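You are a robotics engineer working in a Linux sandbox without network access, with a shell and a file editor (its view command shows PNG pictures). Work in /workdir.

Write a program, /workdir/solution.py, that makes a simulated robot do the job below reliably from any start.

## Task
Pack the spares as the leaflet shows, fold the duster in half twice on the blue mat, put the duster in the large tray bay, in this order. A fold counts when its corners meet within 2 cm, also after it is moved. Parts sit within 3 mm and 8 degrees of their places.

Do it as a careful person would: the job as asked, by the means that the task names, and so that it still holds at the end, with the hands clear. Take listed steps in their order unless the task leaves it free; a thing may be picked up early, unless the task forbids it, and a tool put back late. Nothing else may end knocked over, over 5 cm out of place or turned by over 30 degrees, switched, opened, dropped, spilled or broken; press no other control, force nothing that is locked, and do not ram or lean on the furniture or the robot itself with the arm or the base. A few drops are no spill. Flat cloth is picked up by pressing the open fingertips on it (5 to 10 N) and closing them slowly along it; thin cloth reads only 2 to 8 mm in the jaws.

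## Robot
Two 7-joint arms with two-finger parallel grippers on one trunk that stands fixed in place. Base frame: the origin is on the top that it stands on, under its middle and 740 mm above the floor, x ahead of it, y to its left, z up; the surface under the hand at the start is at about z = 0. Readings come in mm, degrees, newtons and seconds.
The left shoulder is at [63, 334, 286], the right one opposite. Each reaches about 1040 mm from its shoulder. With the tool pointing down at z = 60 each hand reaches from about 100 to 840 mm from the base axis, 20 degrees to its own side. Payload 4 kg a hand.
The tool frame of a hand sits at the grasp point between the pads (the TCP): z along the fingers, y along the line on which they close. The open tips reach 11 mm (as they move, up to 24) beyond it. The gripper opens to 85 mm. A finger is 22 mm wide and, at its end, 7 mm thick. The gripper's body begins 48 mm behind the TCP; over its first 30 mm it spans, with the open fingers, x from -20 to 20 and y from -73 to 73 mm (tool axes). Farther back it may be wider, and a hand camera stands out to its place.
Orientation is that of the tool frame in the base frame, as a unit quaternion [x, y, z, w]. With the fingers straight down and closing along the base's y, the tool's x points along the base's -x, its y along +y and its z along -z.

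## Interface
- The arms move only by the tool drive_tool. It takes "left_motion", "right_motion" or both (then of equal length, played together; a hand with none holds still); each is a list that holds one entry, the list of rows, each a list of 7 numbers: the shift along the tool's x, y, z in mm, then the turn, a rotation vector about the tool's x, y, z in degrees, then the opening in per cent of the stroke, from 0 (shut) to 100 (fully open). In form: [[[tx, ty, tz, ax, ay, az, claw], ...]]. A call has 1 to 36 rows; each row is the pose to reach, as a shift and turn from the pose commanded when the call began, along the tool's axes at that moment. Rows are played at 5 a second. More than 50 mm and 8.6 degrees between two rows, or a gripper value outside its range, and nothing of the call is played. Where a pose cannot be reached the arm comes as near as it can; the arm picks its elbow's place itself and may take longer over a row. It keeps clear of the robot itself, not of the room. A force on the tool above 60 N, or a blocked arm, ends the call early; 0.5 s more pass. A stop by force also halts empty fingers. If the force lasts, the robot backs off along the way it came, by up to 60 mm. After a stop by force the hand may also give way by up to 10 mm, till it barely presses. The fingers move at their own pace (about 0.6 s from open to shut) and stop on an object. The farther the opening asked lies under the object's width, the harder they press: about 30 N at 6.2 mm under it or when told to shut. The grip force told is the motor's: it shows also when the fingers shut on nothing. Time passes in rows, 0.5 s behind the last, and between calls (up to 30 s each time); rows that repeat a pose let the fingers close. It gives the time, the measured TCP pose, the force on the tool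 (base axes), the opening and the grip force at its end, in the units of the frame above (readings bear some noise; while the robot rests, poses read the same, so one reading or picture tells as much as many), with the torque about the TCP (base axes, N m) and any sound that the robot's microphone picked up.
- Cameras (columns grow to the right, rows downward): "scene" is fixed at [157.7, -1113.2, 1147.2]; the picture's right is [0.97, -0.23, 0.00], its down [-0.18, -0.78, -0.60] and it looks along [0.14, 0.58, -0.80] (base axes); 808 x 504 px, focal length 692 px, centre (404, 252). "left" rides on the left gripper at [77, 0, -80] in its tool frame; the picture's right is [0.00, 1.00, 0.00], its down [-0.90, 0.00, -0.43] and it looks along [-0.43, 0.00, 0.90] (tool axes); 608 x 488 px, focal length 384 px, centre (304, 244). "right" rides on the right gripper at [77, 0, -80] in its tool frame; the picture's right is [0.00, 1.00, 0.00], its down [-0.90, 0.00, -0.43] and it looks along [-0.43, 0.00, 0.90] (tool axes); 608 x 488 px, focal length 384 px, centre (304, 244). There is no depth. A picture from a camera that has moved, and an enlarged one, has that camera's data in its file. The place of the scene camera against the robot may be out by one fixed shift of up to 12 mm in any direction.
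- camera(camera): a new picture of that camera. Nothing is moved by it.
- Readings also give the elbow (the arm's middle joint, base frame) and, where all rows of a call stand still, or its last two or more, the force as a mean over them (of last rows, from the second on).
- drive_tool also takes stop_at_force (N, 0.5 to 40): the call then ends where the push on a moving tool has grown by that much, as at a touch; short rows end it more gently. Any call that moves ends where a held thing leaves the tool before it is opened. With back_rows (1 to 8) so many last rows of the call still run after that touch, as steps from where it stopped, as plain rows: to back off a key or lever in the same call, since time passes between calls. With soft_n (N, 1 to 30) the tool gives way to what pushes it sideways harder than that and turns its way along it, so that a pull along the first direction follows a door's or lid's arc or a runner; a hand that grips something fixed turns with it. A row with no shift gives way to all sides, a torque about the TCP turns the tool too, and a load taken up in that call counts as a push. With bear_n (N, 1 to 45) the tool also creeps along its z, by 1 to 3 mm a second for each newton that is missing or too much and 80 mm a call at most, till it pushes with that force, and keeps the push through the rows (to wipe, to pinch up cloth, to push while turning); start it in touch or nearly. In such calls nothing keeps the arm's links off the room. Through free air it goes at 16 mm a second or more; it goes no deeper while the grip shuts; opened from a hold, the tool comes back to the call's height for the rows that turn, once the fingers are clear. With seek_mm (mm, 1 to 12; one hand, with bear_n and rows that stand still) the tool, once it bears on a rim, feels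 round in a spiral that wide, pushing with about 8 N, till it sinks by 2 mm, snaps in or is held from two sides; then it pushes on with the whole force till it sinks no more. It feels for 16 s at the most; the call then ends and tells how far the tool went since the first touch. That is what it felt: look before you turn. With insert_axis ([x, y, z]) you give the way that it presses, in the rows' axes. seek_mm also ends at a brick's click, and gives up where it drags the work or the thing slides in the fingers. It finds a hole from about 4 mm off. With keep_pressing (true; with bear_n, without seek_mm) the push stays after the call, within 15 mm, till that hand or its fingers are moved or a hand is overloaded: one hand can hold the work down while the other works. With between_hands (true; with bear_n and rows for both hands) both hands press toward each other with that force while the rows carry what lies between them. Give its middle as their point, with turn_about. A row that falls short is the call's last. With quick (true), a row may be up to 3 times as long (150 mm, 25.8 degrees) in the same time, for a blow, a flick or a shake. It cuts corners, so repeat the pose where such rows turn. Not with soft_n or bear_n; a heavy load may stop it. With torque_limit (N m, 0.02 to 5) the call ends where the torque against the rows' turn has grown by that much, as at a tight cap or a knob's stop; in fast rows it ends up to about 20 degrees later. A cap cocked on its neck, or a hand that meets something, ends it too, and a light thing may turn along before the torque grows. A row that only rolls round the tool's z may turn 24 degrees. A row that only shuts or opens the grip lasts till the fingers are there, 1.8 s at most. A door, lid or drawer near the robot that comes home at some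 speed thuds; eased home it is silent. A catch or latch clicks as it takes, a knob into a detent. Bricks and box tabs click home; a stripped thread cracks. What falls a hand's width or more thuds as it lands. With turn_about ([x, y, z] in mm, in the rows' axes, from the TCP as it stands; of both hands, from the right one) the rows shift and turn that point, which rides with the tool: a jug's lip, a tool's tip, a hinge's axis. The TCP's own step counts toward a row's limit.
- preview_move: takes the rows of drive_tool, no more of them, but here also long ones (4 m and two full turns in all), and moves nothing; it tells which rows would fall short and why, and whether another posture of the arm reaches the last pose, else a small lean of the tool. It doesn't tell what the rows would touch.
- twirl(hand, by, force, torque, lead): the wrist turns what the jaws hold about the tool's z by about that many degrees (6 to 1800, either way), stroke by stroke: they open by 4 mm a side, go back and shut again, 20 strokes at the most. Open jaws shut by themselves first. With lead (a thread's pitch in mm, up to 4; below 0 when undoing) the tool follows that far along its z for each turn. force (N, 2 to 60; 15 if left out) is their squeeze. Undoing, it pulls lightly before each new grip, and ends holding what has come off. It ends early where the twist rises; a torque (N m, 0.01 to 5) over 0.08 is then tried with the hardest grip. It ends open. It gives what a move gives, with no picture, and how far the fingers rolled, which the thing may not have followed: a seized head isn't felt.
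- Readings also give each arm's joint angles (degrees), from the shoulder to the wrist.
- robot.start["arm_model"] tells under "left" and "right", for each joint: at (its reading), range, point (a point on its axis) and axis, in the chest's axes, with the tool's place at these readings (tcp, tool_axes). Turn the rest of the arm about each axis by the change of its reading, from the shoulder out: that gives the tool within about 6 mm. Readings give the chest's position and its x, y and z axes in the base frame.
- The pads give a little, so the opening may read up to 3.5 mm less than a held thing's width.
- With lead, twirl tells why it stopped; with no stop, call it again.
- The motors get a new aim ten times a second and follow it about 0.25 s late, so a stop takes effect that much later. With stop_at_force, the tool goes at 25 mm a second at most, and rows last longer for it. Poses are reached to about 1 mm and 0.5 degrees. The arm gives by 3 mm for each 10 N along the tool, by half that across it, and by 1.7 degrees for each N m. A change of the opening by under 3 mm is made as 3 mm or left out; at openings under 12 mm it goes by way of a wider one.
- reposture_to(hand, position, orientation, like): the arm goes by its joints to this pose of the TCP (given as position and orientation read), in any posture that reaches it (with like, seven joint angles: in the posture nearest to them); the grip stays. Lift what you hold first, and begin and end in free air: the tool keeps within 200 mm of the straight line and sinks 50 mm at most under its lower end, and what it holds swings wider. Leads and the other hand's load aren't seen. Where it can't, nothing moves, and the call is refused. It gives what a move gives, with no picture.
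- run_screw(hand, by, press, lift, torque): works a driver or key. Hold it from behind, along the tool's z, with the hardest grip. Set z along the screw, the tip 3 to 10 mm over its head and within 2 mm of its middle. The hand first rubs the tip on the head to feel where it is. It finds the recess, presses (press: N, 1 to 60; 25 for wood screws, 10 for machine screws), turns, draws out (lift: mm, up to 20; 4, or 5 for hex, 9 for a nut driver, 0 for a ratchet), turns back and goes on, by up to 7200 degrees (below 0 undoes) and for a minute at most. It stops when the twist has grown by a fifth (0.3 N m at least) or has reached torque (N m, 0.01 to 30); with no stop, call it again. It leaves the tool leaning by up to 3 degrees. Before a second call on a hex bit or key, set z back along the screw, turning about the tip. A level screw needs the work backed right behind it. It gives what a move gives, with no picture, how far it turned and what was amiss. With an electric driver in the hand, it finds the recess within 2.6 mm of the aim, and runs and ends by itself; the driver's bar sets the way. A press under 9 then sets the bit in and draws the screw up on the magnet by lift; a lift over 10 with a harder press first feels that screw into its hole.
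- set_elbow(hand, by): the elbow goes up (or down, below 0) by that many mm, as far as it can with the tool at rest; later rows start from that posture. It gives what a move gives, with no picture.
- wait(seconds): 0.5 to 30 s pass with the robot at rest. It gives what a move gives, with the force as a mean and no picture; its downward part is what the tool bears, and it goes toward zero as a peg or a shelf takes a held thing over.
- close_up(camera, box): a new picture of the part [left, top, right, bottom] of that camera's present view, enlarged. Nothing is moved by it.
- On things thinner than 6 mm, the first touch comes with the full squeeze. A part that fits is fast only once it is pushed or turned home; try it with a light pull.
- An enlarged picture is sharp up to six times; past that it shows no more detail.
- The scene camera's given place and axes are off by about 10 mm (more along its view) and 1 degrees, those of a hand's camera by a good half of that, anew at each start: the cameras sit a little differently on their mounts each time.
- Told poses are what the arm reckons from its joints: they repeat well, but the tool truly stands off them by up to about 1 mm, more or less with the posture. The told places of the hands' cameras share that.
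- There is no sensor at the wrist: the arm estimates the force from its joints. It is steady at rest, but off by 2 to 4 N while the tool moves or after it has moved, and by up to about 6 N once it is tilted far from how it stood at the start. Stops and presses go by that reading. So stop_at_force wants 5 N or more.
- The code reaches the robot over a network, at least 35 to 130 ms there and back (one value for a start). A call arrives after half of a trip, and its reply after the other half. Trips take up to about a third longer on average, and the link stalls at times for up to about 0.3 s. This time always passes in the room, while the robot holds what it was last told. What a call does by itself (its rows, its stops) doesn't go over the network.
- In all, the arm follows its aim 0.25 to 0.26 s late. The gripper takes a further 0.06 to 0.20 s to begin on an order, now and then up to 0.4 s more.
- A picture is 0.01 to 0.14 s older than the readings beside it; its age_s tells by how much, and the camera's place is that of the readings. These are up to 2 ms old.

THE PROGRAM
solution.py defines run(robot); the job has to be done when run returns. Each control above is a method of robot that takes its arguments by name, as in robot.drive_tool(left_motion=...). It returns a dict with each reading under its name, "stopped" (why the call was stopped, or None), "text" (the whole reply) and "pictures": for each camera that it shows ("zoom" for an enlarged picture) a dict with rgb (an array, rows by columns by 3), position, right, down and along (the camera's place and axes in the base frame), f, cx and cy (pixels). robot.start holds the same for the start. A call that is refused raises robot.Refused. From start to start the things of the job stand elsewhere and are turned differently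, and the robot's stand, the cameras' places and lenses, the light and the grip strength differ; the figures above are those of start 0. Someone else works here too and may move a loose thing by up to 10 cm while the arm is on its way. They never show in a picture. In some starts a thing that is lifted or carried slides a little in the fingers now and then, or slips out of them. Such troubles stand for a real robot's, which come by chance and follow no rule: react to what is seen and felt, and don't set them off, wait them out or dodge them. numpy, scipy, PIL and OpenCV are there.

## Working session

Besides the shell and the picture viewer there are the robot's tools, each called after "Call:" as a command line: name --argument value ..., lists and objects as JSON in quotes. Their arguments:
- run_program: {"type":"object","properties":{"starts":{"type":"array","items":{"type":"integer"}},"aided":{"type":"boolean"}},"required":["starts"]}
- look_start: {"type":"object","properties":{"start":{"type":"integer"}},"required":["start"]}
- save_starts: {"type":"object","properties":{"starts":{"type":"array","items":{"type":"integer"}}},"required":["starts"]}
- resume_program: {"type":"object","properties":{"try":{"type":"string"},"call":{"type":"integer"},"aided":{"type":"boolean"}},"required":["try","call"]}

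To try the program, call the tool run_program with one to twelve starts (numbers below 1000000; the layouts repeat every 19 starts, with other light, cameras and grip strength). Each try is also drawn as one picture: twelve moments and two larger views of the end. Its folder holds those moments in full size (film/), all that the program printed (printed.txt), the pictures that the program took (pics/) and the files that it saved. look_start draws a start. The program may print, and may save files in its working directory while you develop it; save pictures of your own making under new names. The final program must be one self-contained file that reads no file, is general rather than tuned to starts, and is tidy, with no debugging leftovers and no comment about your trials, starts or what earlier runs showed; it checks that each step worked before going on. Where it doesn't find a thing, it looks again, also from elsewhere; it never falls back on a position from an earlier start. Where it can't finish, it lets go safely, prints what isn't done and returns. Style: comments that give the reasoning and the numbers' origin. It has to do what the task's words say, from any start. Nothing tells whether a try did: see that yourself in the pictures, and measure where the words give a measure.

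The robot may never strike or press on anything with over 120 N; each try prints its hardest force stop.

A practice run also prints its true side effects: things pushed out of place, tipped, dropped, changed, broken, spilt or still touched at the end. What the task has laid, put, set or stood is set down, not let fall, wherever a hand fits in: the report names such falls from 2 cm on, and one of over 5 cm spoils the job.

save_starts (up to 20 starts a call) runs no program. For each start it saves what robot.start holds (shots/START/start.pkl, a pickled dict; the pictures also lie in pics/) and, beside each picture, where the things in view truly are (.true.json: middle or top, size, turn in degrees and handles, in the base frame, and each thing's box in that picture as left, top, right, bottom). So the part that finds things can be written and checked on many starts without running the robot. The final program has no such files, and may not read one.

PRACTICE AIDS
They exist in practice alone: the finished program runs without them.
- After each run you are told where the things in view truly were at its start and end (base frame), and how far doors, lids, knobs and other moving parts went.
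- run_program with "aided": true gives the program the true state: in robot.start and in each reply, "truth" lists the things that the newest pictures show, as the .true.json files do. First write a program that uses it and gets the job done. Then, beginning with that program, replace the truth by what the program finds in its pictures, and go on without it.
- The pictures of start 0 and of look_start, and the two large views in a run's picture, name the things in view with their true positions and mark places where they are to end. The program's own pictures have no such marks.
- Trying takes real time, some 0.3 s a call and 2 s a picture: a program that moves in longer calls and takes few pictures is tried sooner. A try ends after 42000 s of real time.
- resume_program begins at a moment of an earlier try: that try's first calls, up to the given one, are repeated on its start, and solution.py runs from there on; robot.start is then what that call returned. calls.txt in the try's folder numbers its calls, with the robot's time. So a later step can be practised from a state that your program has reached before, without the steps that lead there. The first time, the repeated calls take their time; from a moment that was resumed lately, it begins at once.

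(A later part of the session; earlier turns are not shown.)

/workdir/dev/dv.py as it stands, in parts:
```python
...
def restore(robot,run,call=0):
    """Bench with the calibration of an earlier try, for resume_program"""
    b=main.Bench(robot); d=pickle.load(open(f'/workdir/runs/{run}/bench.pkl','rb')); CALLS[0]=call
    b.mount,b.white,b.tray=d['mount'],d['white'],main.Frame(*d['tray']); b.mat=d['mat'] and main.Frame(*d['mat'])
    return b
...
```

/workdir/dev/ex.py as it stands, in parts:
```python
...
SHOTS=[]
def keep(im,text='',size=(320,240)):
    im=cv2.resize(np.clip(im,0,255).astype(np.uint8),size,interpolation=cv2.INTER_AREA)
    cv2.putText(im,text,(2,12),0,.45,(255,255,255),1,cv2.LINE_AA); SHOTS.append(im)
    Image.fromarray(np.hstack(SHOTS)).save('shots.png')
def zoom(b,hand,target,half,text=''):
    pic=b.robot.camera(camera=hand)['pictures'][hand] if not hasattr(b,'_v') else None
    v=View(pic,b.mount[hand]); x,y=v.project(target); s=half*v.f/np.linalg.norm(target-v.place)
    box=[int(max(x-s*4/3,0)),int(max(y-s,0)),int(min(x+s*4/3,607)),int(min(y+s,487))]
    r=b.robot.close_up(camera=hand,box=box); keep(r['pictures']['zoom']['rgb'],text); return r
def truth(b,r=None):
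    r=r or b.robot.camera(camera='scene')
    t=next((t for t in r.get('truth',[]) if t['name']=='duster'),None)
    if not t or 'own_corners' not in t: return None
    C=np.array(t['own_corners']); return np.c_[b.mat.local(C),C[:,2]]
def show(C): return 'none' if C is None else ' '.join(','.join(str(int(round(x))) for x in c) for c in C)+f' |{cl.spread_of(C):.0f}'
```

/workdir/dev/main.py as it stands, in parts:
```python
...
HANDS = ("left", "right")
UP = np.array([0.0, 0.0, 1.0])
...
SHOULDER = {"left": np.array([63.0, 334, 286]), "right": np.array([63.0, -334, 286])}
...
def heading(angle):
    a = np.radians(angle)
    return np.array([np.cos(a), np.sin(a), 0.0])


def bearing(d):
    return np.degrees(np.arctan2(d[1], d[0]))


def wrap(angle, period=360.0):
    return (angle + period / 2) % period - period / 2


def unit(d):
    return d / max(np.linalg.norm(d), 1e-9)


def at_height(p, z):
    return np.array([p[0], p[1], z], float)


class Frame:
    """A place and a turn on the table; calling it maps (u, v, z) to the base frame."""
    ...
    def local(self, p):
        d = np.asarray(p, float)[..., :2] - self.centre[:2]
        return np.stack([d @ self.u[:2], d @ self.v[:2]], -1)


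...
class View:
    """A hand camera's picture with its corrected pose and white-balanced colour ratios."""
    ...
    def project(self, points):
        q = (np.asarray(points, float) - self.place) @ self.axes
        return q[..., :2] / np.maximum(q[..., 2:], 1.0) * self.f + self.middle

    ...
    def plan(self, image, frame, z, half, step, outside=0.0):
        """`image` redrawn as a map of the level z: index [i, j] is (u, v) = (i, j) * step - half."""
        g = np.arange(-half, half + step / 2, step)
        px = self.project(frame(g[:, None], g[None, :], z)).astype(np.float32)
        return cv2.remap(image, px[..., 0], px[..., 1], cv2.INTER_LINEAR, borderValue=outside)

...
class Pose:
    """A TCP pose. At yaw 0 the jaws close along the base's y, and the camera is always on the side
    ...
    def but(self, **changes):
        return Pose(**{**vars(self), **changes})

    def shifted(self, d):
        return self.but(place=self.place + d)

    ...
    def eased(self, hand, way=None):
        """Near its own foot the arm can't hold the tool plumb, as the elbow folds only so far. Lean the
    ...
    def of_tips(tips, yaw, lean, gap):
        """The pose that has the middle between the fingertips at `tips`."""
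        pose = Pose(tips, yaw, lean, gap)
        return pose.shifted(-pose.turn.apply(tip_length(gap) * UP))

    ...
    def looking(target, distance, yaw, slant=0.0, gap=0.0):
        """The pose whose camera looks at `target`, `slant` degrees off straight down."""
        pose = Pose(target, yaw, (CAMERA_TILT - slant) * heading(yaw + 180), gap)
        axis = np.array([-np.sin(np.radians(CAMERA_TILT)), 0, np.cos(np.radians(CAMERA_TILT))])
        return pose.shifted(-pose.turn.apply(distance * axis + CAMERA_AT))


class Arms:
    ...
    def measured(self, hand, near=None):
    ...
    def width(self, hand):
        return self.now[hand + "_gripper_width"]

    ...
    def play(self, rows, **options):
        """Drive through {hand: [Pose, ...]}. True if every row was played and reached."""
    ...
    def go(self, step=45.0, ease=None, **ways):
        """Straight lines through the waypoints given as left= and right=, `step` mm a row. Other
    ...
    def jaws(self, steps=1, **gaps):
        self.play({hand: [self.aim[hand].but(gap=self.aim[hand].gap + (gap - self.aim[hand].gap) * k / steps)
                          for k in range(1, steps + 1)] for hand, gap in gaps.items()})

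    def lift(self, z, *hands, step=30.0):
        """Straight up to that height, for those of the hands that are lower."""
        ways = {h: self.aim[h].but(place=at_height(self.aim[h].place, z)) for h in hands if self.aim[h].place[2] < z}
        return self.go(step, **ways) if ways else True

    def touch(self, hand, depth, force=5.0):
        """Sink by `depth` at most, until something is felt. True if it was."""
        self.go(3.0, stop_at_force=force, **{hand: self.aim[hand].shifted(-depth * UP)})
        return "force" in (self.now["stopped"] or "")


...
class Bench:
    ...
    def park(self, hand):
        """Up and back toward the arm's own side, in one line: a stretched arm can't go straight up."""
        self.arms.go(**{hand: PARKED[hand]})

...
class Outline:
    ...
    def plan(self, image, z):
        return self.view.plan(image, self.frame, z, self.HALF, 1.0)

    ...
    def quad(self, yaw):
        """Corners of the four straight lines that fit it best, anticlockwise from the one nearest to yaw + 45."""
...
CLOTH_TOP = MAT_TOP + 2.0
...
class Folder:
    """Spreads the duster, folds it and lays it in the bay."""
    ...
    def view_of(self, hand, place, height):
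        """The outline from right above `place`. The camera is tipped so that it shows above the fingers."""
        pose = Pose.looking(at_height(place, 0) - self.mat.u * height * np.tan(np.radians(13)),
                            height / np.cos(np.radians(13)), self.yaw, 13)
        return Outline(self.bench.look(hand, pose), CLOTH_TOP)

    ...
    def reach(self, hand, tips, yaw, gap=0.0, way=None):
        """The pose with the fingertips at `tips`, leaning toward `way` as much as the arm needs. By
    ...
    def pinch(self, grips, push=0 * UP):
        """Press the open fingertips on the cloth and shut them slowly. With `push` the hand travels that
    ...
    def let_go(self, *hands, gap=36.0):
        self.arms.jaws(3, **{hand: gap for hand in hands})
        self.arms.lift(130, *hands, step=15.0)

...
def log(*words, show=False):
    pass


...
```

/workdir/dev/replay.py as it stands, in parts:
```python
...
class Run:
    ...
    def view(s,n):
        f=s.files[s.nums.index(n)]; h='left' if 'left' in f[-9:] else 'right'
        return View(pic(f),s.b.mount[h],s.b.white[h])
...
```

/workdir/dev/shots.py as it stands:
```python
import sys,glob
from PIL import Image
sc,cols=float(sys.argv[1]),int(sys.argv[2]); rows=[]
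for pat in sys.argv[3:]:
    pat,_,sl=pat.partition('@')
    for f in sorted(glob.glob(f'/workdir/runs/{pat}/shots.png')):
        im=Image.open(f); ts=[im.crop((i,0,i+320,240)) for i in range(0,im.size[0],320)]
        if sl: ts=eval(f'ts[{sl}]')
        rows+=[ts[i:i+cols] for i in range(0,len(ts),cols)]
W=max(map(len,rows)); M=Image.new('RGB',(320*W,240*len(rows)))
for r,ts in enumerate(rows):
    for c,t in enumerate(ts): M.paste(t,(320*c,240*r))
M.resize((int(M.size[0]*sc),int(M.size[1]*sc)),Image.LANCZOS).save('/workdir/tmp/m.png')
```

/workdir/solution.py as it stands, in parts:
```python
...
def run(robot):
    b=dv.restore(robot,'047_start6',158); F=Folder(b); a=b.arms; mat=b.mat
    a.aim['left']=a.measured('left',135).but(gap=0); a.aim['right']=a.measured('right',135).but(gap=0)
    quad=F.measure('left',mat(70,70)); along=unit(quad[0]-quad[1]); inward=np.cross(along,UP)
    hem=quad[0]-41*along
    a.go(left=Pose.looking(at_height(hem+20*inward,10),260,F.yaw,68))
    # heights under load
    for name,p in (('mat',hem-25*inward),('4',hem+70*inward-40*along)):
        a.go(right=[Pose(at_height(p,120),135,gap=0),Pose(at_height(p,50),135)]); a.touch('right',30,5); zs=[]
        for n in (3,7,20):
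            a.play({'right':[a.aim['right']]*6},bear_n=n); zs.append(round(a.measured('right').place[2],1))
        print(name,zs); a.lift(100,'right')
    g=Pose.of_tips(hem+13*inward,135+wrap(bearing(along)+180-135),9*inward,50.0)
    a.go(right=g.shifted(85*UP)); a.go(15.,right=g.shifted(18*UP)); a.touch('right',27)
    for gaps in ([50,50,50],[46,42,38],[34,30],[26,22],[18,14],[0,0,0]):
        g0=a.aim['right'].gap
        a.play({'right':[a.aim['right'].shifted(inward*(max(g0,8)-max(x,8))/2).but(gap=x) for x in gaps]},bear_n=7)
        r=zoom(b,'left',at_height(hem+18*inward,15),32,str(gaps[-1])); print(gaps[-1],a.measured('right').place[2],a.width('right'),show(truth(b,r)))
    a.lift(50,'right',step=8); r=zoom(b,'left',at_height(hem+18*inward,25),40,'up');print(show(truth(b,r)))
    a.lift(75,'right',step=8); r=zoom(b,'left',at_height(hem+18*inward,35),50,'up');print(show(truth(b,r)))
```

Call:
resume_program --try "047_start6" --call 158 --aided true

```text
start 6: the program ran to its end; ended at 407 s after 39 calls; force stops 0; side effects: none; picture: runs/048_start6/film.png
truly, at the start (base frame, mm): spares tray middle [389.0, -438.0, 12.0], turned -45.0 degrees; red wire nozzle middle [615.0, -474.0, 23.0], turned -31.0 degrees; yellow wire nozzle middle [413.0, -666.0, 23.0], turned -77.0 degrees; green wire nozzle middle [561.0, -465.0, 23.0], turned -75.0 degrees; spare sensor middle [615.0, -416.0, 23.0], turned -34.0 degrees; oil dropper middle [577.0, -654.0, 37.0], turned -20.0 degrees; grease pot middle [475.0, -701.0, 16.0], turned -46.0 degrees; test wire spool middle [552.0, -525.0, 17.0], turned -35.0 degrees; fuse pack middle [452.0, -638.0, 16.0], turned -69.0 degrees; duster middle [184.0, -192.0, 23.0], its own corners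 [[86.0, -217.0, 16.0], [173.0, -241.0, 5.0], [193.0, -240.0, 18.0], [220.0, -118.0, 4.0]], 24% lying open; blue mat top [159.0, -201.0, 3.0], turned -45.0 degrees; large tray bay top [344.0, -483.0, 4.0], turned -45.0 degrees; leaflet middle [606.0, -135.0, 133.0], turned -55.0 degrees
truly, at the end (base frame, mm): spares tray middle [389.0, -438.0, 12.0], turned -45.0 degrees; red wire nozzle middle [615.0, -474.0, 23.0], turned -31.0 degrees; yellow wire nozzle middle [413.0, -666.0, 23.0], turned -77.0 degrees; green wire nozzle middle [561.0, -465.0, 23.0], turned -75.0 degrees; spare sensor middle [615.0, -416.0, 23.0], turned -34.0 degrees; oil dropper middle [577.0, -654.0, 37.0], turned -20.0 degrees; grease pot middle [475.0, -701.0, 16.0], turned -46.0 degrees; test wire spool middle [552.0, -525.0, 17.0], turned -35.0 degrees; fuse pack middle [452.0, -638.0, 16.0], turned -69.0 degrees; duster middle [271.0, -203.0, 9.0], its own corners [[351.0, -205.0, 23.0], [345.0, -193.0, 16.0], [366.0, -215.0, 4.0], [364.0, -204.0, 11.0]], 27% lying open; blue mat top [159.0, -201.0, 3.0], turned -45.0 degrees; large tray bay top [344.0, -483.0, 4.0], turned -45.0 degrees; leaflet middle [606.0, -135.0, 133.0], turned -55.0 degrees
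 measure [151.7 136.8 141.4 136.1] [9.1 3.7 5.5 0.9] 5.61 True
mat [np.float64(240.8), np.float64(237.4), np.float64(234.0)]
4 [np.float64(238.6), np.float64(237.9), np.float64(234.7)]
50 234.9 50.3 140,134,23 127,138,16 157,137,4 148,143,11 |33
38 235.5 37.7 140,134,23 127,138,16 157,137,4 148,143,11 |33
30 235.8 29.6 140,134,23 127,138,16 157,137,4 148,143,11 |33
22 234.9 22.4 140,134,23 127,138,16 157,137,4 148,143,11 |33
14 231.5 14.3 140,134,23 127,138,16 157,137,4 148,143,11 |33
0 228.6 0.0 140,134,23 127,138,16 157,137,4 148,143,11 |33
140,134,23 127,138,16 157,137,4 148,143,11 |33
140,134,23 127,138,16 157,137,4 148,143,11 |33
```

```bash
cd /workdir && cat runs/048_start6/log.txt | cut -c1-260 | head -12; python3 dev/shots.py 0.5 8 '048*'
```

```text
[161]  truth [[140, 134, 23], [127, 138, 16], [157, 137, 4], [148, 143, 11]] 0.27
[161]  measure [151.7 136.8 141.4 136.1] [9.1 3.7 5.5 0.9] 5.61 True
[162]   !! left hand out of reach, approached as far as the arm can: row 5 (row 5: joint 6 at its end (1 is at the shoulder); short by 5.0 mm and 1.0 degrees)
[162]   !! short ('l', [-94.0, 59.0, 93.0])
[163]   !! right hand out of reach, approached as far as the arm can: row 3 (row 3: the arm would meet the other arm; short by 5.0 mm and 0.0 degrees)
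[163]   !! short ('r', [41.0, -209.0, 213.0])
[167]   !! right hand out of reach, approached as far as the arm can: row 2 (row 2: the arm would meet the robot's body; short by 0.0 mm and 0.0 degrees)
[168]   !! right hand out of reach, approached as far as the arm can: row 1 (row 1: the arm would meet the other arm; short by 41.0 mm and 0.0 degrees)
[168]   !! short ('r', [137.0, -171.0, 184.0])
[169]   !! right hand out of reach, approached as far as the arm can: row 1 (row 1: the arm would meet the other arm; short by 3.0 mm and 0.0 degrees)
[169]   !! short ('r', [0.0, 0.0, 30.0])
[172]   !! right hand out of reach, approached as far as the arm can: row 2 (row 2: the arm would meet the robot's body; short by 0.0 mm and 0.0 degrees)
```

View /workdir/runs/048_start6/film/05_340s.png

```text
The path /workdir/runs/048_start6/film/05_340s.png does not exist. Please provide a valid path.
```

```bash
cd /workdir && python3 - <<'E'
s=open('solution.py').read()
s=s.replace("    a.go(left=Pose.looking(at_height(hem+20*inward,10),260,F.yaw,68))\n","""    mid=Pose(mat(-120,130,200),F.yaw)
    for sl,d in ((72,330),(66,300),(60,280),(54,280),(45,280)):
        p=Pose.looking(at_height(hem+20*inward,10),d,F.yaw,sl)
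        if a.can({'left':[mid,p]}): break
    print(sl,a.go(left=[mid,p]))
""").replace("print(name,zs)","print(name,*zs)").replace("; print(gaps[-1]","; zoom(b,'right',at_height(hem+18*inward+10*along,12),36); print(gaps[-1]")
open('solution.py','w').write(s)
E
```

```text
(no output)
```

Call:
resume_program --try "047_start6" --call 158 --aided true

```text
start 6: the program ran to its end; ended at 418 s after 56 calls; force stops 0; side effects: none; picture: runs/049_start6/film.png
truly, at the start (base frame, mm): spares tray middle [389.0, -438.0, 12.0], turned -45.0 degrees; red wire nozzle middle [615.0, -474.0, 23.0], turned -31.0 degrees; yellow wire nozzle middle [413.0, -666.0, 23.0], turned -77.0 degrees; green wire nozzle middle [561.0, -465.0, 23.0], turned -75.0 degrees; spare sensor middle [615.0, -416.0, 23.0], turned -34.0 degrees; oil dropper middle [577.0, -654.0, 37.0], turned -20.0 degrees; grease pot middle [475.0, -701.0, 16.0], turned -46.0 degrees; test wire spool middle [552.0, -525.0, 17.0], turned -35.0 degrees; fuse pack middle [452.0, -638.0, 16.0], turned -69.0 degrees; duster middle [184.0, -192.0, 23.0], its own corners [[86.0, -217.0, 16.0], [173.0, -241.0, 5.0], [193.0, -240.0, 18.0], [220.0, -118.0, 4.0]], 24% lying open; blue mat top [159.0, -201.0, 3.0], turned -45.0 degrees; large tray bay top [344.0, -483.0, 4.0], turned -45.0 degrees; leaflet middle [606.0, -135.0, 133.0], turned -55.0 degrees
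truly, at the end (base frame, mm): spares tray middle [389.0, -438.0, 12.0], turned -45.0 degrees; red wire nozzle middle [615.0, -474.0, 23.0], turned -31.0 degrees; yellow wire nozzle middle [413.0, -666.0, 23.0], turned -77.0 degrees; green wire nozzle middle [561.0, -465.0, 23.0], turned -75.0 degrees; spare sensor middle [615.0, -416.0, 23.0], turned -34.0 degrees; oil dropper middle [577.0, -654.0, 37.0], turned -20.0 degrees; grease pot middle [475.0, -701.0, 16.0], turned -46.0 degrees; test wire spool middle [552.0, -525.0, 17.0], turned -35.0 degrees; fuse pack middle [452.0, -638.0, 16.0], turned -69.0 degrees; duster middle [271.0, -203.0, 9.0], its own corners [[351.0, -205.0, 23.0], [345.0, -193.0, 16.0], [366.0, -215.0, 4.0], [364.0, -204.0, 11.0]], 27% lying open; blue mat top [159.0, -201.0, 3.0], turned -45.0 degrees; large tray bay top [344.0, -483.0, 4.0], turned -45.0 degrees; leaflet middle [606.0, -135.0, 133.0], turned -55.0 degrees
 measure [151.6 136.9 141.5 135.3] [9.1 3.6 5.7 0.7] 6.25 True
45 False
mat 226.7 223.0 190.7
4 192.4 191.4 185.4
50 185.5 50.3 140,134,23 127,138,16 157,137,4 148,143,11 |33
38 185.5 37.7 140,134,23 127,138,16 157,137,4 148,143,11 |33
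30 182.8 29.6 140,134,23 127,138,16 157,137,4 148,143,11 |33
22 179.1 22.4 140,134,23 127,138,16 157,137,4 148,143,11 |33
14 176.7 14.3 140,134,23 127,138,16 157,137,4 148,143,11 |33
0 174.8 0.0 140,134,23 127,138,16 157,137,4 148,143,11 |33
140,134,23 127,138,16 157,137,4 148,143,11 |33
140,134,23 127,138,16 157,137,4 148,143,11 |33
```

```bash
cd /workdir && grep '!!' runs/049_start6/log.txt | cut -c1-200 | head -5; python3 dev/shots.py 1 6 '049*'
```

```text
[167]   !! left hand out of reach, approached as far as the arm can: row 11 (row 11: joint 4, 6 at its end (1 is at the shoulder); short by 12.0 mm and 1.0 degrees)
[167]   !! short ('l', [-37.0, 39.0, 6.0])
[168]   !! right hand out of reach, approached as far as the arm can: row 3 (row 3: the arm would meet the other arm; short by 4.0 mm and 0.0 degrees)
[168]   !! short ('r', [40.0, -208.0, 212.0])
[170]   !! right hand out of reach, approached as far as the arm can: row 5 (row 5: the arm would meet the robot's body; short by 0.0 mm and 0.0 degrees)
```

View /workdir/tmp/m.png

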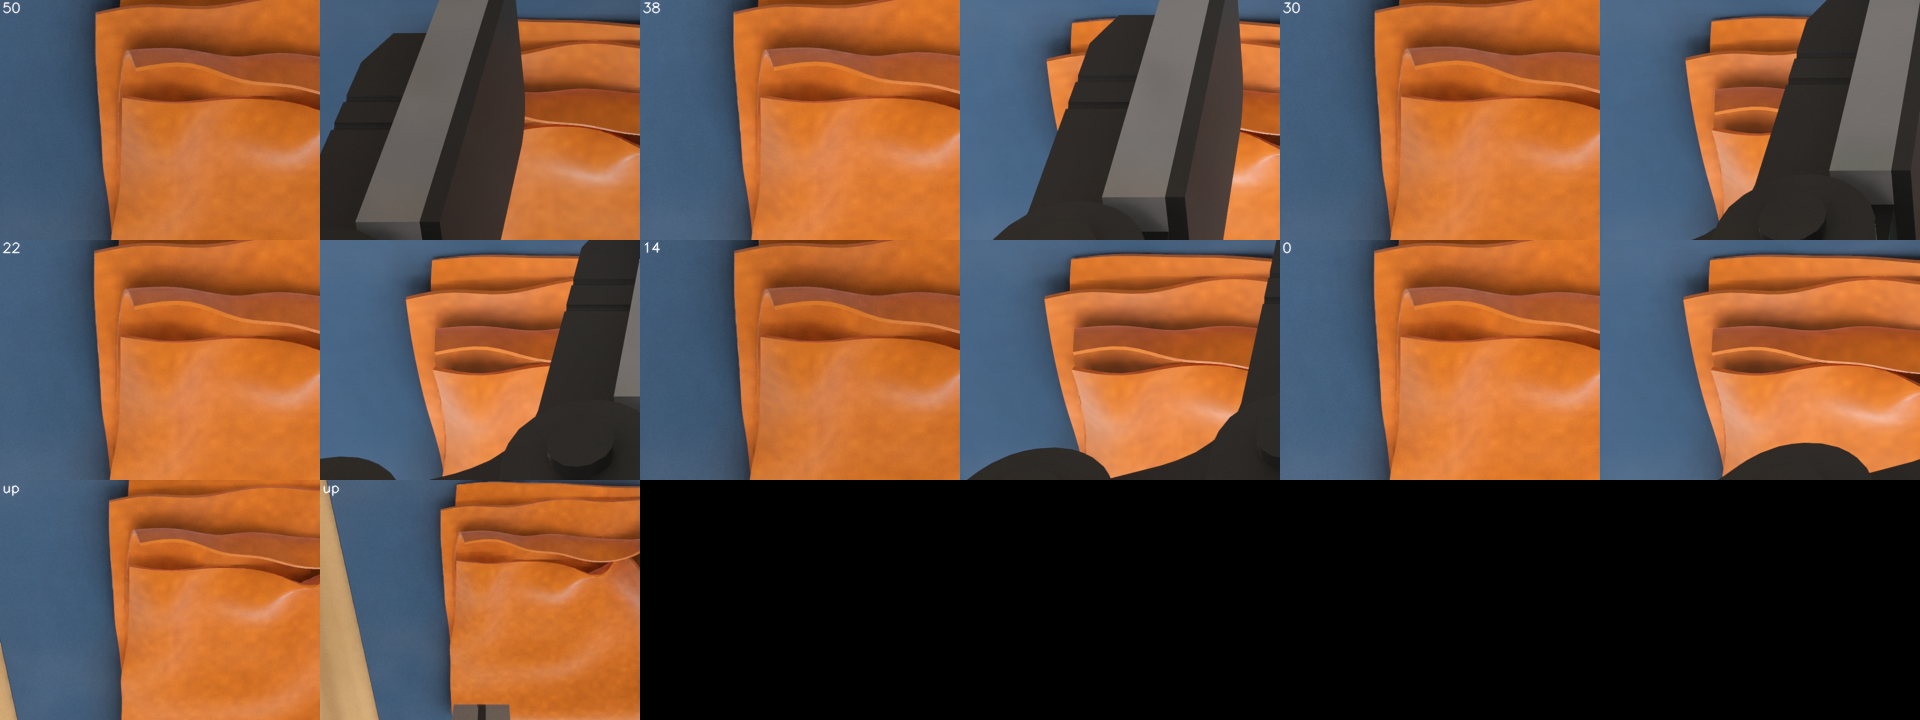

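```bash
cd /workdir && python3 - <<'E'
s=open('solution.py').read()
s=s.replace("mid=Pose(mat(-120,130,200),F.yaw)","mid=Pose(mat(-100,160,250),300)").replace("d,F.yaw,sl)","d,303,sl)").replace("; zoom(b,'right',at_height(hem+18*inward+10*along,12),36)","")
s=s.replace("    print(sl,a.go(left=[mid,p]))","    assert a.go(left=[mid,p]); print(sl)")
open('solution.py','w').write(s)
E
```

```text
(no output)
```

Call:
resume_program --try "047_start6" --call 158 --aided true

```text
start 6: the program ran to its end; ended at 424 s after 45 calls; force stops 0; side effects: sp duster is still touched; picture: runs/050_start6/film.png
truly, at the start (base frame, mm): spares tray middle [389.0, -438.0, 12.0], turned -45.0 degrees; red wire nozzle middle [615.0, -474.0, 23.0], turned -31.0 degrees; yellow wire nozzle middle [413.0, -666.0, 23.0], turned -77.0 degrees; green wire nozzle middle [561.0, -465.0, 23.0], turned -75.0 degrees; spare sensor middle [615.0, -416.0, 23.0], turned -34.0 degrees; oil dropper middle [577.0, -654.0, 37.0], turned -20.0 degrees; grease pot middle [475.0, -701.0, 16.0], turned -46.0 degrees; test wire spool middle [552.0, -525.0, 17.0], turned -35.0 degrees; fuse pack middle [452.0, -638.0, 16.0], turned -69.0 degrees; duster middle [184.0, -192.0, 23.0], its own corners [[86.0, -217.0, 16.0], [173.0, -241.0, 5.0], [193.0, -240.0, 18.0], [220.0, -118.0, 4.0]], 24% lying open; blue mat top [159.0, -201.0, 3.0], turned -45.0 degrees; large tray bay top [344.0, -483.0, 4.0], turned -45.0 degrees; leaflet middle [606.0, -135.0, 133.0], turned -55.0 degrees
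truly, at the end (base frame, mm): spares tray middle [389.0, -438.0, 12.0], turned -45.0 degrees; red wire nozzle middle [615.0, -474.0, 23.0], turned -31.0 degrees; yellow wire nozzle middle [413.0, -666.0, 23.0], turned -77.0 degrees; green wire nozzle middle [561.0, -465.0, 23.0], turned -75.0 degrees; spare sensor middle [615.0, -416.0, 23.0], turned -34.0 degrees; oil dropper middle [577.0, -654.0, 37.0], turned -20.0 degrees; grease pot middle [475.0, -701.0, 16.0], turned -46.0 degrees; test wire spool middle [552.0, -525.0, 17.0], turned -35.0 degrees; fuse pack middle [452.0, -638.0, 16.0], turned -69.0 degrees; duster middle [269.0, -209.0, 12.0], its own corners [[356.0, -225.0, 18.0], [328.0, -207.0, 65.0], [363.0, -216.0, 4.0], [359.0, -213.0, 12.0]], 26% lying open; blue mat top [159.0, -201.0, 3.0], turned -45.0 degrees; large tray bay top [344.0, -483.0, 4.0], turned -45.0 degrees; leaflet middle [606.0, -135.0, 133.0], turned -55.0 degrees
 measure [151.6 136.9 141.6 135.5] [9.1 3.6 5.7 0.7] 6.27 True
66
mat 27.1 27.1 27.0
4 30.7 30.4 29.6
50 27.6 51.7 140,134,23 126,139,16 157,137,4 148,143,11 |33
38 28.8 39.1 138,134,23 126,139,14 157,137,4 148,143,10 |33
30 29.1 29.6 140,131,22 128,136,13 157,137,4 148,141,7 |31
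22 29.2 20.7 144,125,23 126,129,20 155,135,4 147,131,11 |34
14 29.7 12.2 150,115,26 125,123,21 153,133,4 145,127,14 |34
0 29.9 10.5 147,109,27 125,119,21 152,132,4 145,123,15 |35
149,112,36 125,116,39 156,134,4 145,117,33 |50
157,123,18 125,116,65 156,134,4 151,134,12 |71
```

```bash
cd /workdir && grep '!!' runs/050_start6/log.txt | cut -c1-200 | head -5; python3 dev/shots.py 1 4 '050*'
```

```text
[169]   !! right F [-2.4 -1.6 19.4]
[175]   !! right F [-1.6  0.7 20.5]
```

View /workdir/tmp/m.png

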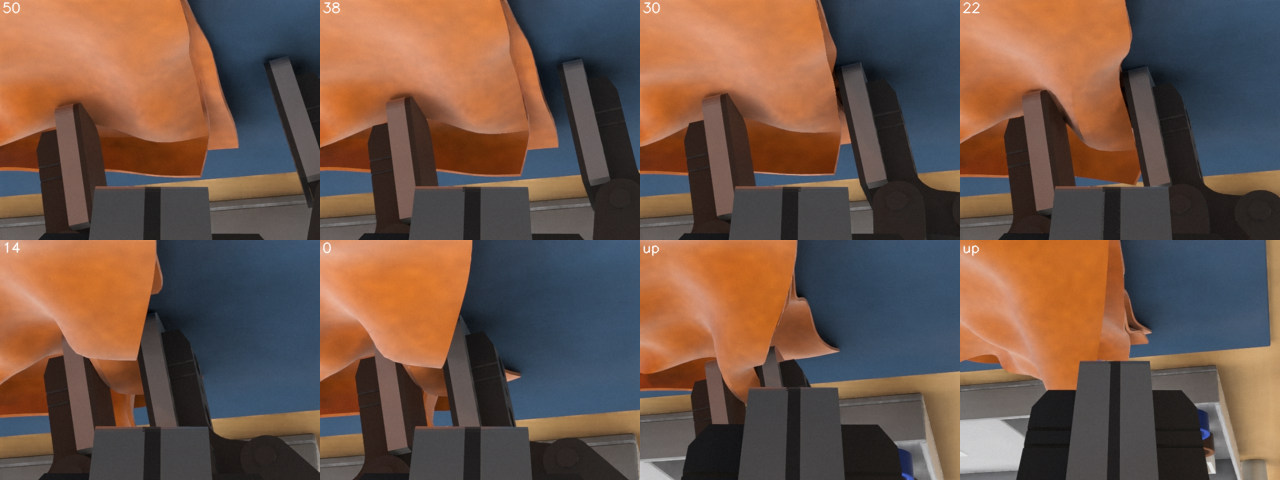

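```bash
cd /workdir
cat >> dev/ex.py <<'E'
def setup(robot,run,call):
    b=dv.restore(robot,run,call); a=b.arms
    for h in HANDS: a.aim[h]=a.measured(h,135).but(gap=a.width(h) if a.width(h)>12 else 0)
    return b,Folder(b),a,b.mat
def hem_at(o,p,inward):
    f=Frame(p,bearing(inward)); x,y=f.local(o.points).T
    m=(abs(y)<11)&(abs(x)<45); return f(np.median(x[m]),0,CLOTH_TOP)
def shove2(b,hem,inward,yaw,G,roll,force,out=8,hand='right',step=4):
    a=b.arms; w=G+out; yaw=135+wrap(yaw-135)
    g=Pose.of_tips(hem+(G-w/2)*inward,yaw,roll*inward,w)
    way=heading(yaw)*np.sign(heading(yaw)@(SHOULDER[hand]-hem))
    for _ in range(3): g=Pose.of_tips(hem+(G-w/2)*inward,yaw,Pose(g.place,yaw,roll*inward).eased(hand,way).lean,w)
    a.go(**{hand:g.shifted(60*UP)}); a.go(15.,**{hand:g.shifted(12*UP)}); a.touch(hand,21)
    gaps=[w,w,w,*np.arange(w-step,12.5,-step),0,0,0]
    a.play({hand:[a.aim[hand].shifted(inward*(w-max(x,8))/2).but(gap=x) for x in gaps]},bear_n=force)
    return g,w
def unshove(b,g,w,inward,hand='right'):
    a=b.arms; p=a.aim[hand]
    a.play({hand:[p.shifted(-inward*(x-4)/2+1*UP).but(gap=x) for x in (14,22,30,w)]}); a.lift(70,hand,step=15)
E
cat > solution.py <<'E'
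import sys; sys.path.insert(0,'/workdir/dev')
from ex import *
def run(robot):
    b,F,a,mat=setup(robot,'047_start0',90); b.park('left')
    tests=[((135,135),-mat.v,24,2),((-95,135),-mat.v,28,2),((158,105),-mat.u,32,2),((-118,110),mat.u,36,2),((90,135),-mat.v,44,2),((-50,135),-mat.v,52,2),
           ((135,135),-mat.v,40,2),((-95,135),-mat.v,20,2),((158,105),-mat.u,48,2),((-118,110),mat.u,56,2)]
    for p,inw,G,roll in tests:
        o=F.view_of('right',mat(*p),260); hem=hem_at(o,mat(*p),inw)
        yaw=135 if abs(inw@mat.v)>.5 else 225
        g,w=shove2(b,hem,inw,yaw,G,roll,12); w0=a.width('right'); held=a.aim['right']
        a.go(10.,right=held.shifted(55*UP+15*inw))
        r=zoom(b,'right',a.aim['right'].place-25*UP,70,f'{G}'); C=truth(b,r)
        near=C[np.argsort(np.linalg.norm(C[:,:2]-p,axis=1))[:2]]
        print(p,G,roll,'w',w0,a.width('right'),'z',held.place[2].round(1),near[:,2])
        a.go(10.,right=held.shifted(1*UP)); unshove(b,g,w,inw)
    print(show(truth(b)))
E
```

```text
(no output)
```

Call:
resume_program --try "047_start0" --call 90 --aided true

```text
start 0: the program ran to its end; ended at 388 s after 122 calls; force stops 0; side effects: none; picture: runs/051_start0/film.png
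truly, at the start (base frame, mm): spares tray middle [389.0, -438.0, 12.0], turned -45.0 degrees; red wire nozzle middle [608.0, -462.0, 23.0], turned -26.0 degrees; yellow wire nozzle middle [434.0, -600.0, 23.0], turned -18.0 degrees; green wire nozzle middle [576.0, -572.0, 23.0], turned -57.0 degrees; spare sensor middle [660.0, -409.0, 23.0], turned -68.0 degrees; oil dropper middle [600.0, -630.0, 37.0], turned -82.0 degrees; grease pot middle [521.0, -691.0, 16.0], turned -14.0 degrees; test wire spool middle [541.0, -516.0, 17.0], turned -57.0 degrees; fuse pack middle [497.0, -552.0, 16.0], turned -34.0 degrees; duster middle [184.0, -192.0, 23.0], its own corners [[86.0, -217.0, 16.0], [173.0, -241.0, 5.0], [193.0, -240.0, 18.0], [220.0, -118.0, 4.0]], 24% lying open; blue mat top [159.0, -202.0, 3.0], turned -45.0 degrees; large tray bay top [344.0, -483.0, 4.0], turned -45.0 degrees; leaflet middle [567.0, -94.0, 133.0], turned -63.0 degrees
truly, at the end (base frame, mm): spares tray middle [389.0, -438.0, 12.0], turned -45.0 degrees; red wire nozzle middle [608.0, -462.0, 23.0], turned -26.0 degrees; yellow wire nozzle middle [434.0, -600.0, 23.0], turned -18.0 degrees; green wire nozzle middle [576.0, -572.0, 23.0], turned -57.0 degrees; spare sensor middle [660.0, -409.0, 23.0], turned -68.0 degrees; oil dropper middle [600.0, -630.0, 37.0], turned -82.0 degrees; grease pot middle [521.0, -691.0, 16.0], turned -14.0 degrees; test wire spool middle [541.0, -516.0, 17.0], turned -57.0 degrees; fuse pack middle [497.0, -552.0, 16.0], turned -34.0 degrees; duster middle [232.0, -154.0, 10.0], its own corners [[350.0, -193.0, 4.0], [343.0, -199.0, 21.0], [195.0, -25.0, 4.0], [178.0, -50.0, 4.0]], 43% lying open; blue mat top [159.0, -202.0, 3.0], turned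 -45.0 degrees; large tray bay top [344.0, -483.0, 4.0], turned -45.0 degrees; leaflet middle [567.0, -94.0, 133.0], turned -63.0 degrees
(135, 135) 24 2 w 8.4 1.7 z 29.3 [ 4. 67.]
(-95, 135) 28 2 w 2.0 2.0 z 29.2 [ 4. 78.]
(158, 105) 32 2 w 5.6 2.8 z 29.0 [56. 77.]
(-118, 110) 36 2 w 10.4 10.4 z 28.8 [51. 81.]
(90, 135) 44 2 w 3.1 3.1 z 28.5 [66. 60.]
(-50, 135) 52 2 w 3.6 3.6 z 28.7 [59. 65.]
(135, 135) 40 2 w 6.7 2.8 z 29.7 [50. 51.]
(-95, 135) 20 2 w 3.6 3.1 z 30.2 [50. 53.]
(158, 105) 48 2 w 3.1 3.1 z 28.9 [70. 59.]
(-118, 110) 56 2 w 5.9 3.9 z 28.8 [80. 66.]
129,142,4 128,133,21 -100,152,4 -94,122,4 |229
```

```bash
cd /workdir && grep '!!' runs/051*/log.txt | grep -v ' F ' | cut -c1-200 | head -5; python3 dev/shots.py 0.9 5 '051*'
```

```text
(no output)
```

View /workdir/tmp/m.png

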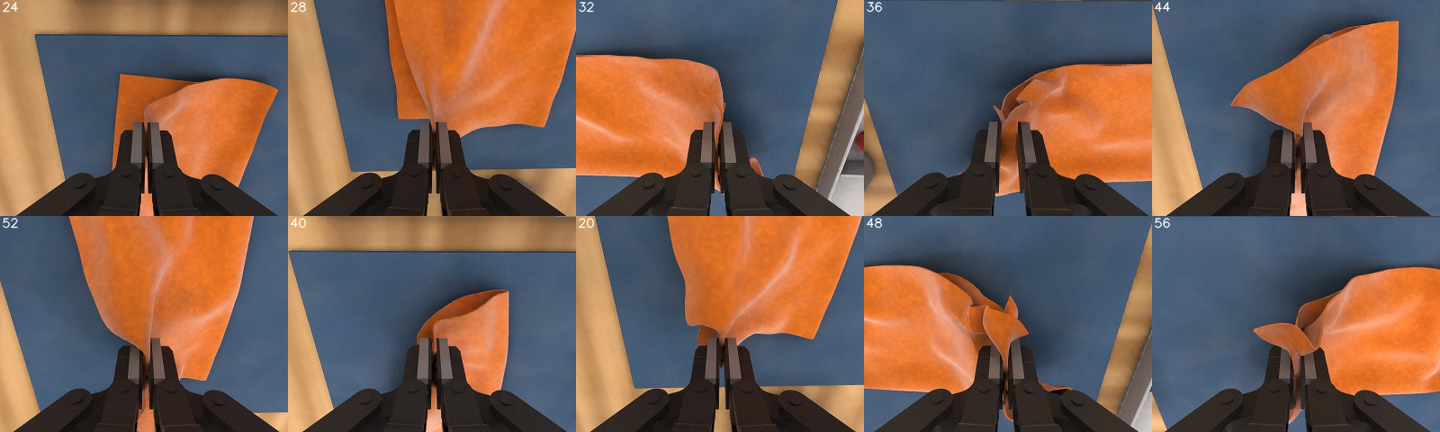

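```bash
cd /workdir
cat > solution.py <<'E'
import sys; sys.path.insert(0,'/workdir/dev')
from ex import *
def top(F,p,text,h=330,hand='left'):
    F.bench.park('left' if hand=='right' else 'right')
    o=F.view_of(hand,p,h); keep(o.view.plan(o.view.rgb,Frame(p,F.mat.yaw+90),8,160,1)[40:280],text); return o
def side(b,p,text):
    r=zoom(b,'scene',p,130,text) if 0 else None
    pic=b.robot.start_scene if 0 else None
    v=View(b.robot.camera(camera='scene')['pictures']['scene']); x,y=v.project(p)
    r=b.robot.close_up(camera='scene',box=[int(x-88),int(y-66),int(x+88),int(y+66)]); keep(r['pictures']['zoom']['rgb'],text); print(text,show(truth(b,r)))
def run(robot):
    b,F,a,mat=setup(robot,'047_start0',90)
    o=top(F,mat(20,70),'half',430); q=o.quad(mat.yaw)
    L,R=(q[1]+q[2])/2,(q[0]+q[3])/2; along=unit(R-L); yaw=135+wrap(bearing(along)+135)
    def at(d,z): return {'left':F.reach('left',at_height(L+(d-7)*along,z),yaw),'right':F.reach('right',at_height(R-(d-7)*along,z),yaw)}
    a.go(**at(-14,90)); a.go(15.,**at(-14,15))
    for h in HANDS: a.touch(h,20)
    a.play({h:[a.aim[h].shifted(s*d*along).eased(h,-mat.v) for d in np.linspace(0,54,10)] for h,s in(('left',1),('right',-1))},bear_n=4)
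    side(b,mat(20,70,30),'arch')
    a.lift(130,*HANDS,step=15)
    o=top(F,mat(20,70),'arch',430)
    f=Frame((L+R)/2,bearing(along)); x,y=f.local(o.points).T; m=abs(y)<30
    ends=np.median(x[m&(x<0)]),np.median(x[m&(x>0)]); print('ends',ends)
    b.park('left'); c=f(np.mean(ends),0,CLOTH_TOP)
    g=F.reach('right',c+6*UP,yaw,80)
    a.go(right=g.shifted(100*UP)); a.go(10.,right=g); side(b,c+20*UP,'astride')
    a.play({'right':[F.reach('right',c+6*UP,yaw,x) for x in (70,60,50,40,30,22,14,0,0)]}); print('w',a.width('right')); side(b,c+20*UP,'shut')
    a.go(12.,right=F.reach('right',at_height(c,150),yaw)); side(b,c+80*UP,'hang'); print('w',a.width('right'))
    a.go(12.,-mat.v,right=[F.reach('right',f(u,0,z),yaw,way=-mat.v) for u,z in((0,110),(30,80),(65,45),(100,12))])
    side(b,c+40*along,'laid'); F.let_go('right',gap=40)
    top(F,mat(70,70),'end',300); print(show(truth(b)))
E
```

```text
(no output)
```

Call:
resume_program --try "047_start0" --call 90 --aided true

```text
start 0: the program ran to its end; ended at 254 s after 34 calls; force stops 0; side effects: none; picture: runs/052_start0/film.png
truly, at the start (base frame, mm): spares tray middle [389.0, -438.0, 12.0], turned -45.0 degrees; red wire nozzle middle [608.0, -462.0, 23.0], turned -26.0 degrees; yellow wire nozzle middle [434.0, -600.0, 23.0], turned -18.0 degrees; green wire nozzle middle [576.0, -572.0, 23.0], turned -57.0 degrees; spare sensor middle [660.0, -409.0, 23.0], turned -68.0 degrees; oil dropper middle [600.0, -630.0, 37.0], turned -82.0 degrees; grease pot middle [521.0, -691.0, 16.0], turned -14.0 degrees; test wire spool middle [541.0, -516.0, 17.0], turned -57.0 degrees; fuse pack middle [497.0, -552.0, 16.0], turned -34.0 degrees; duster middle [184.0, -192.0, 23.0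], its own corners [[86.0, -217.0, 16.0], [173.0, -241.0, 5.0], [193.0, -240.0, 18.0], [220.0, -118.0, 4.0]], 24% lying open; blue mat top [159.0, -202.0, 3.0], turned -45.0 degrees; large tray bay top [344.0, -483.0, 4.0], turned -45.0 degrees; leaflet middle [567.0, -94.0, 133.0], turned -63.0 degrees
truly, at the end (base frame, mm): spares tray middle [389.0, -438.0, 12.0], turned -45.0 degrees; red wire nozzle middle [608.0, -462.0, 23.0], turned -26.0 degrees; yellow wire nozzle middle [434.0, -600.0, 23.0], turned -18.0 degrees; green wire nozzle middle [576.0, -572.0, 23.0], turned -57.0 degrees; spare sensor middle [660.0, -409.0, 23.0], turned -68.0 degrees; oil dropper middle [600.0, -630.0, 37.0], turned -82.0 degrees; grease pot middle [521.0, -691.0, 16.0], turned -14.0 degrees; test wire spool middle [541.0, -516.0, 17.0], turned -57.0 degrees; fuse pack middle [497.0, -552.0, 16.0], turned -34.0 degrees; duster middle [227.0, -163.0, 9.0], its own corners [[350.0, -226.0, 4.0], [356.0, -211.0, 16.0], [181.0, -33.0, 9.0], [183.0, -40.0, 4.0]], 46% lying open; blue mat top [159.0, -202.0, 3.0], turned -45.0 degrees; large tray bay top [344.0, -483.0, 4.0], turned -45.0 degrees; leaflet middle [567.0, -94.0, 133.0], turned -63.0 degrees
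arch 132,121,16 115,128,26 -100,133,9 -99,131,5 |233
ends (np.float64(-102.94063087194421), np.float64(113.34502820127743))
astride 149,117,4 126,131,15 -104,136,10 -98,132,4 |253
w 0.0
shut 149,117,4 127,132,15 -104,136,9 -97,133,4 |253
hang 149,117,4 127,132,15 -104,136,9 -97,133,4 |253
w 0.0
laid 149,118,4 128,133,15 -104,136,9 -97,133,4 |254
152,119,4 146,134,16 -104,136,9 -97,133,4 |257
```

```bash
cd /workdir && grep '!!' runs/052*/log.txt | grep -v ' F ' | cut -c1-200 | head -5; python3 dev/shots.py 1 4 '052*'
```

```text
(no output)
```

View /workdir/tmp/m.png

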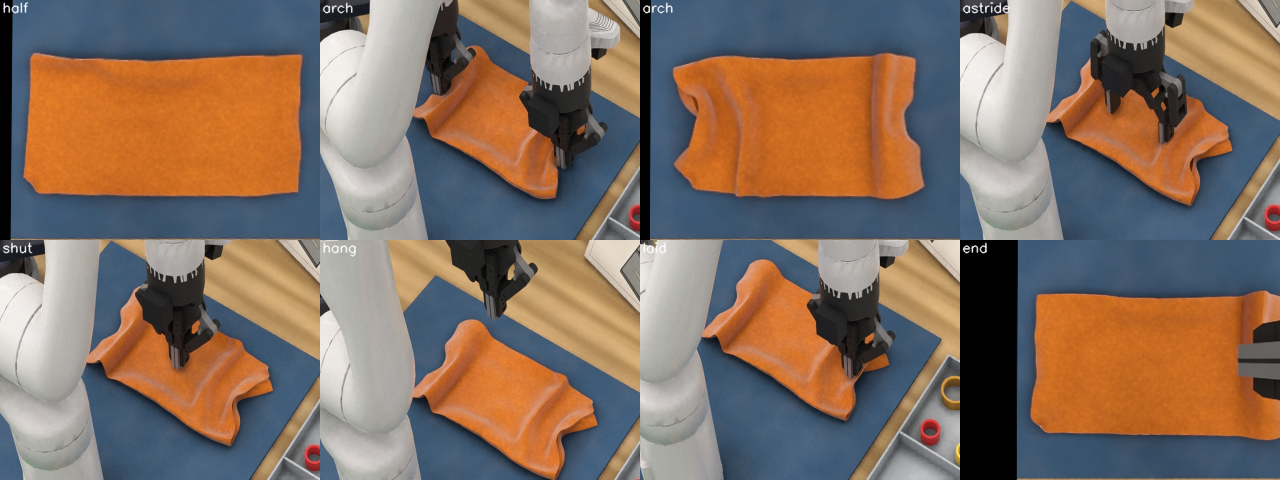

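```bash
cd /workdir && cat >> dev/ex.py <<'E'
def top(F,p,text,h=330,hand='left'):
    F.bench.park('left' if hand=='right' else 'right')
    o=F.view_of(hand,p,h); keep(o.view.plan(o.view.rgb,Frame(p,F.mat.yaw+90),8,160,1)[40:280],text); return o
SV=[]
def side(b,p,text,k=1):
    if not SV: SV.append(View(b.robot.camera(camera='scene')['pictures']['scene']))
    x,y=SV[0].project(p)
    r=b.robot.close_up(camera='scene',box=[int(x-80*k),int(y-60*k),int(x+80*k),int(y+60*k)]); keep(r['pictures']['zoom']['rgb'],text); print(text,show(truth(b,r)),b.arms.width('right'))
E
cat > dev/r.sh <<'E'
#!/bin/bash
# r.sh glob scale cols : problems + shots montage
cd /workdir; grep -h '!!' runs/$1/log.txt | grep -v ' F ' | cut -c1-180 | head -6; python3 dev/shots.py ${2:-1} ${3:-4} "$1"
E
cat > solution.py <<'E'
import sys; sys.path.insert(0,'/workdir/dev')
from ex import *
def run(robot):
    b,F,a,mat=setup(robot,'047_start0',90)
    o=top(F,mat(20,70),'half',430); q=o.quad(mat.yaw); SHOTS.clear()
    L,R=(q[1]+q[2])/2,(q[0]+q[3])/2; along=unit(R-L); yaw=135+wrap(bearing(along)+135)
    f=Frame((q[2]+q[3])/2,bearing(along)); b.park('left')
    F.pinch({'right':F.reach('right',f(0,12,CLOTH_TOP),yaw,80)}); side(b,f(0,60,20),'seed')
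    a.go(10.,right=a.aim['right'].shifted(15*UP)); side(b,f(0,60,20),'raised')
    a.jaws(3,right=40); a.lift(110,'right',step=15)
    top(F,mat(20,70),'ruck',430); b.park('left')
    c=f(0,68,CLOTH_TOP)
    F.pinch({'right':F.reach('right',c,yaw,70)}); side(b,c+20*UP,'shut')
    a.go(12.,right=F.reach('right',at_height(c,150),yaw)); side(b,c+80*UP,'hang')
    a.go(12.,-mat.v,right=[F.reach('right',f(u,68,z),yaw,way=-mat.v) for u,z in((0,110),(30,80),(65,45),(100,12))])
    side(b,c+40*along,'laid'); F.let_go('right',gap=40)
    top(F,mat(70,70),'end',330); print(show(truth(b)))
E
```

```text
(no output)
```

Call:
resume_program --try "047_start0" --call 90 --aided true

```text
start 0: the program ran to its end; ended at 269 s after 34 calls; force stops 0; side effects: none; picture: runs/053_start0/film.png
truly, at the start (base frame, mm): spares tray middle [389.0, -438.0, 12.0], turned -45.0 degrees; red wire nozzle middle [608.0, -462.0, 23.0], turned -26.0 degrees; yellow wire nozzle middle [434.0, -600.0, 23.0], turned -18.0 degrees; green wire nozzle middle [576.0, -572.0, 23.0], turned -57.0 degrees; spare sensor middle [660.0, -409.0, 23.0], turned -68.0 degrees; oil dropper middle [600.0, -630.0, 37.0], turned -82.0 degrees; grease pot middle [521.0, -691.0, 16.0], turned -14.0 degrees; test wire spool middle [541.0, -516.0, 17.0], turned -57.0 degrees; fuse pack middle [497.0, -552.0, 16.0], turned -34.0 degrees; duster middle [184.0, -192.0, 23.0], its own corners [[86.0, -217.0, 16.0], [173.0, -241.0, 5.0], [193.0, -240.0, 18.0], [220.0, -118.0, 4.0]], 24% lying open; blue mat top [159.0, -202.0, 3.0], turned -45.0 degrees; large tray bay top [344.0, -483.0, 4.0], turned -45.0 degrees; leaflet middle [567.0, -94.0, 133.0], turned -63.0 degrees
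truly, at the end (base frame, mm): spares tray middle [389.0, -438.0, 12.0], turned -45.0 degrees; red wire nozzle middle [608.0, -462.0, 23.0], turned -26.0 degrees; yellow wire nozzle middle [434.0, -600.0, 23.0], turned -18.0 degrees; green wire nozzle middle [576.0, -572.0, 23.0], turned -57.0 degrees; spare sensor middle [660.0, -409.0, 23.0], turned -68.0 degrees; oil dropper middle [600.0, -630.0, 37.0], turned -82.0 degrees; grease pot middle [521.0, -691.0, 16.0], turned -14.0 degrees; test wire spool middle [541.0, -516.0, 17.0], turned -57.0 degrees; fuse pack middle [497.0, -552.0, 16.0], turned -34.0 degrees; duster middle [265.0, -206.0, 13.0], its own corners [[264.0, -129.0, 4.0], [276.0, -150.0, 4.0], [285.0, -125.0, 13.0], [246.0, -116.0, 17.0]], 26% lying open; blue mat top [159.0, -202.0, 3.0], turned -45.0 degrees; large tray bay top [344.0, -483.0, 4.0], turned -45.0 degrees; leaflet middle [567.0, -94.0, 133.0], turned -63.0 degrees
seed 157,123,4 128,109,12 -108,118,6 -112,118,4 |269 9.5
raised 157,123,4 128,111,12 -107,118,6 -112,118,4 |269 9.2
shut 154,123,4 100,115,12 -74,125,12 -105,118,4 |259 3.9
hang 35,128,7 38,120,60 6,142,73 23,124,38 |74 2.8
laid 23,127,4 46,121,4 35,143,16 1,123,17 |47 3.1
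23,127,4 46,121,4 35,145,13 1,123,17 |47
```

```bash
bash /workdir/dev/r.sh '053*'
```

```text
(no output)
```

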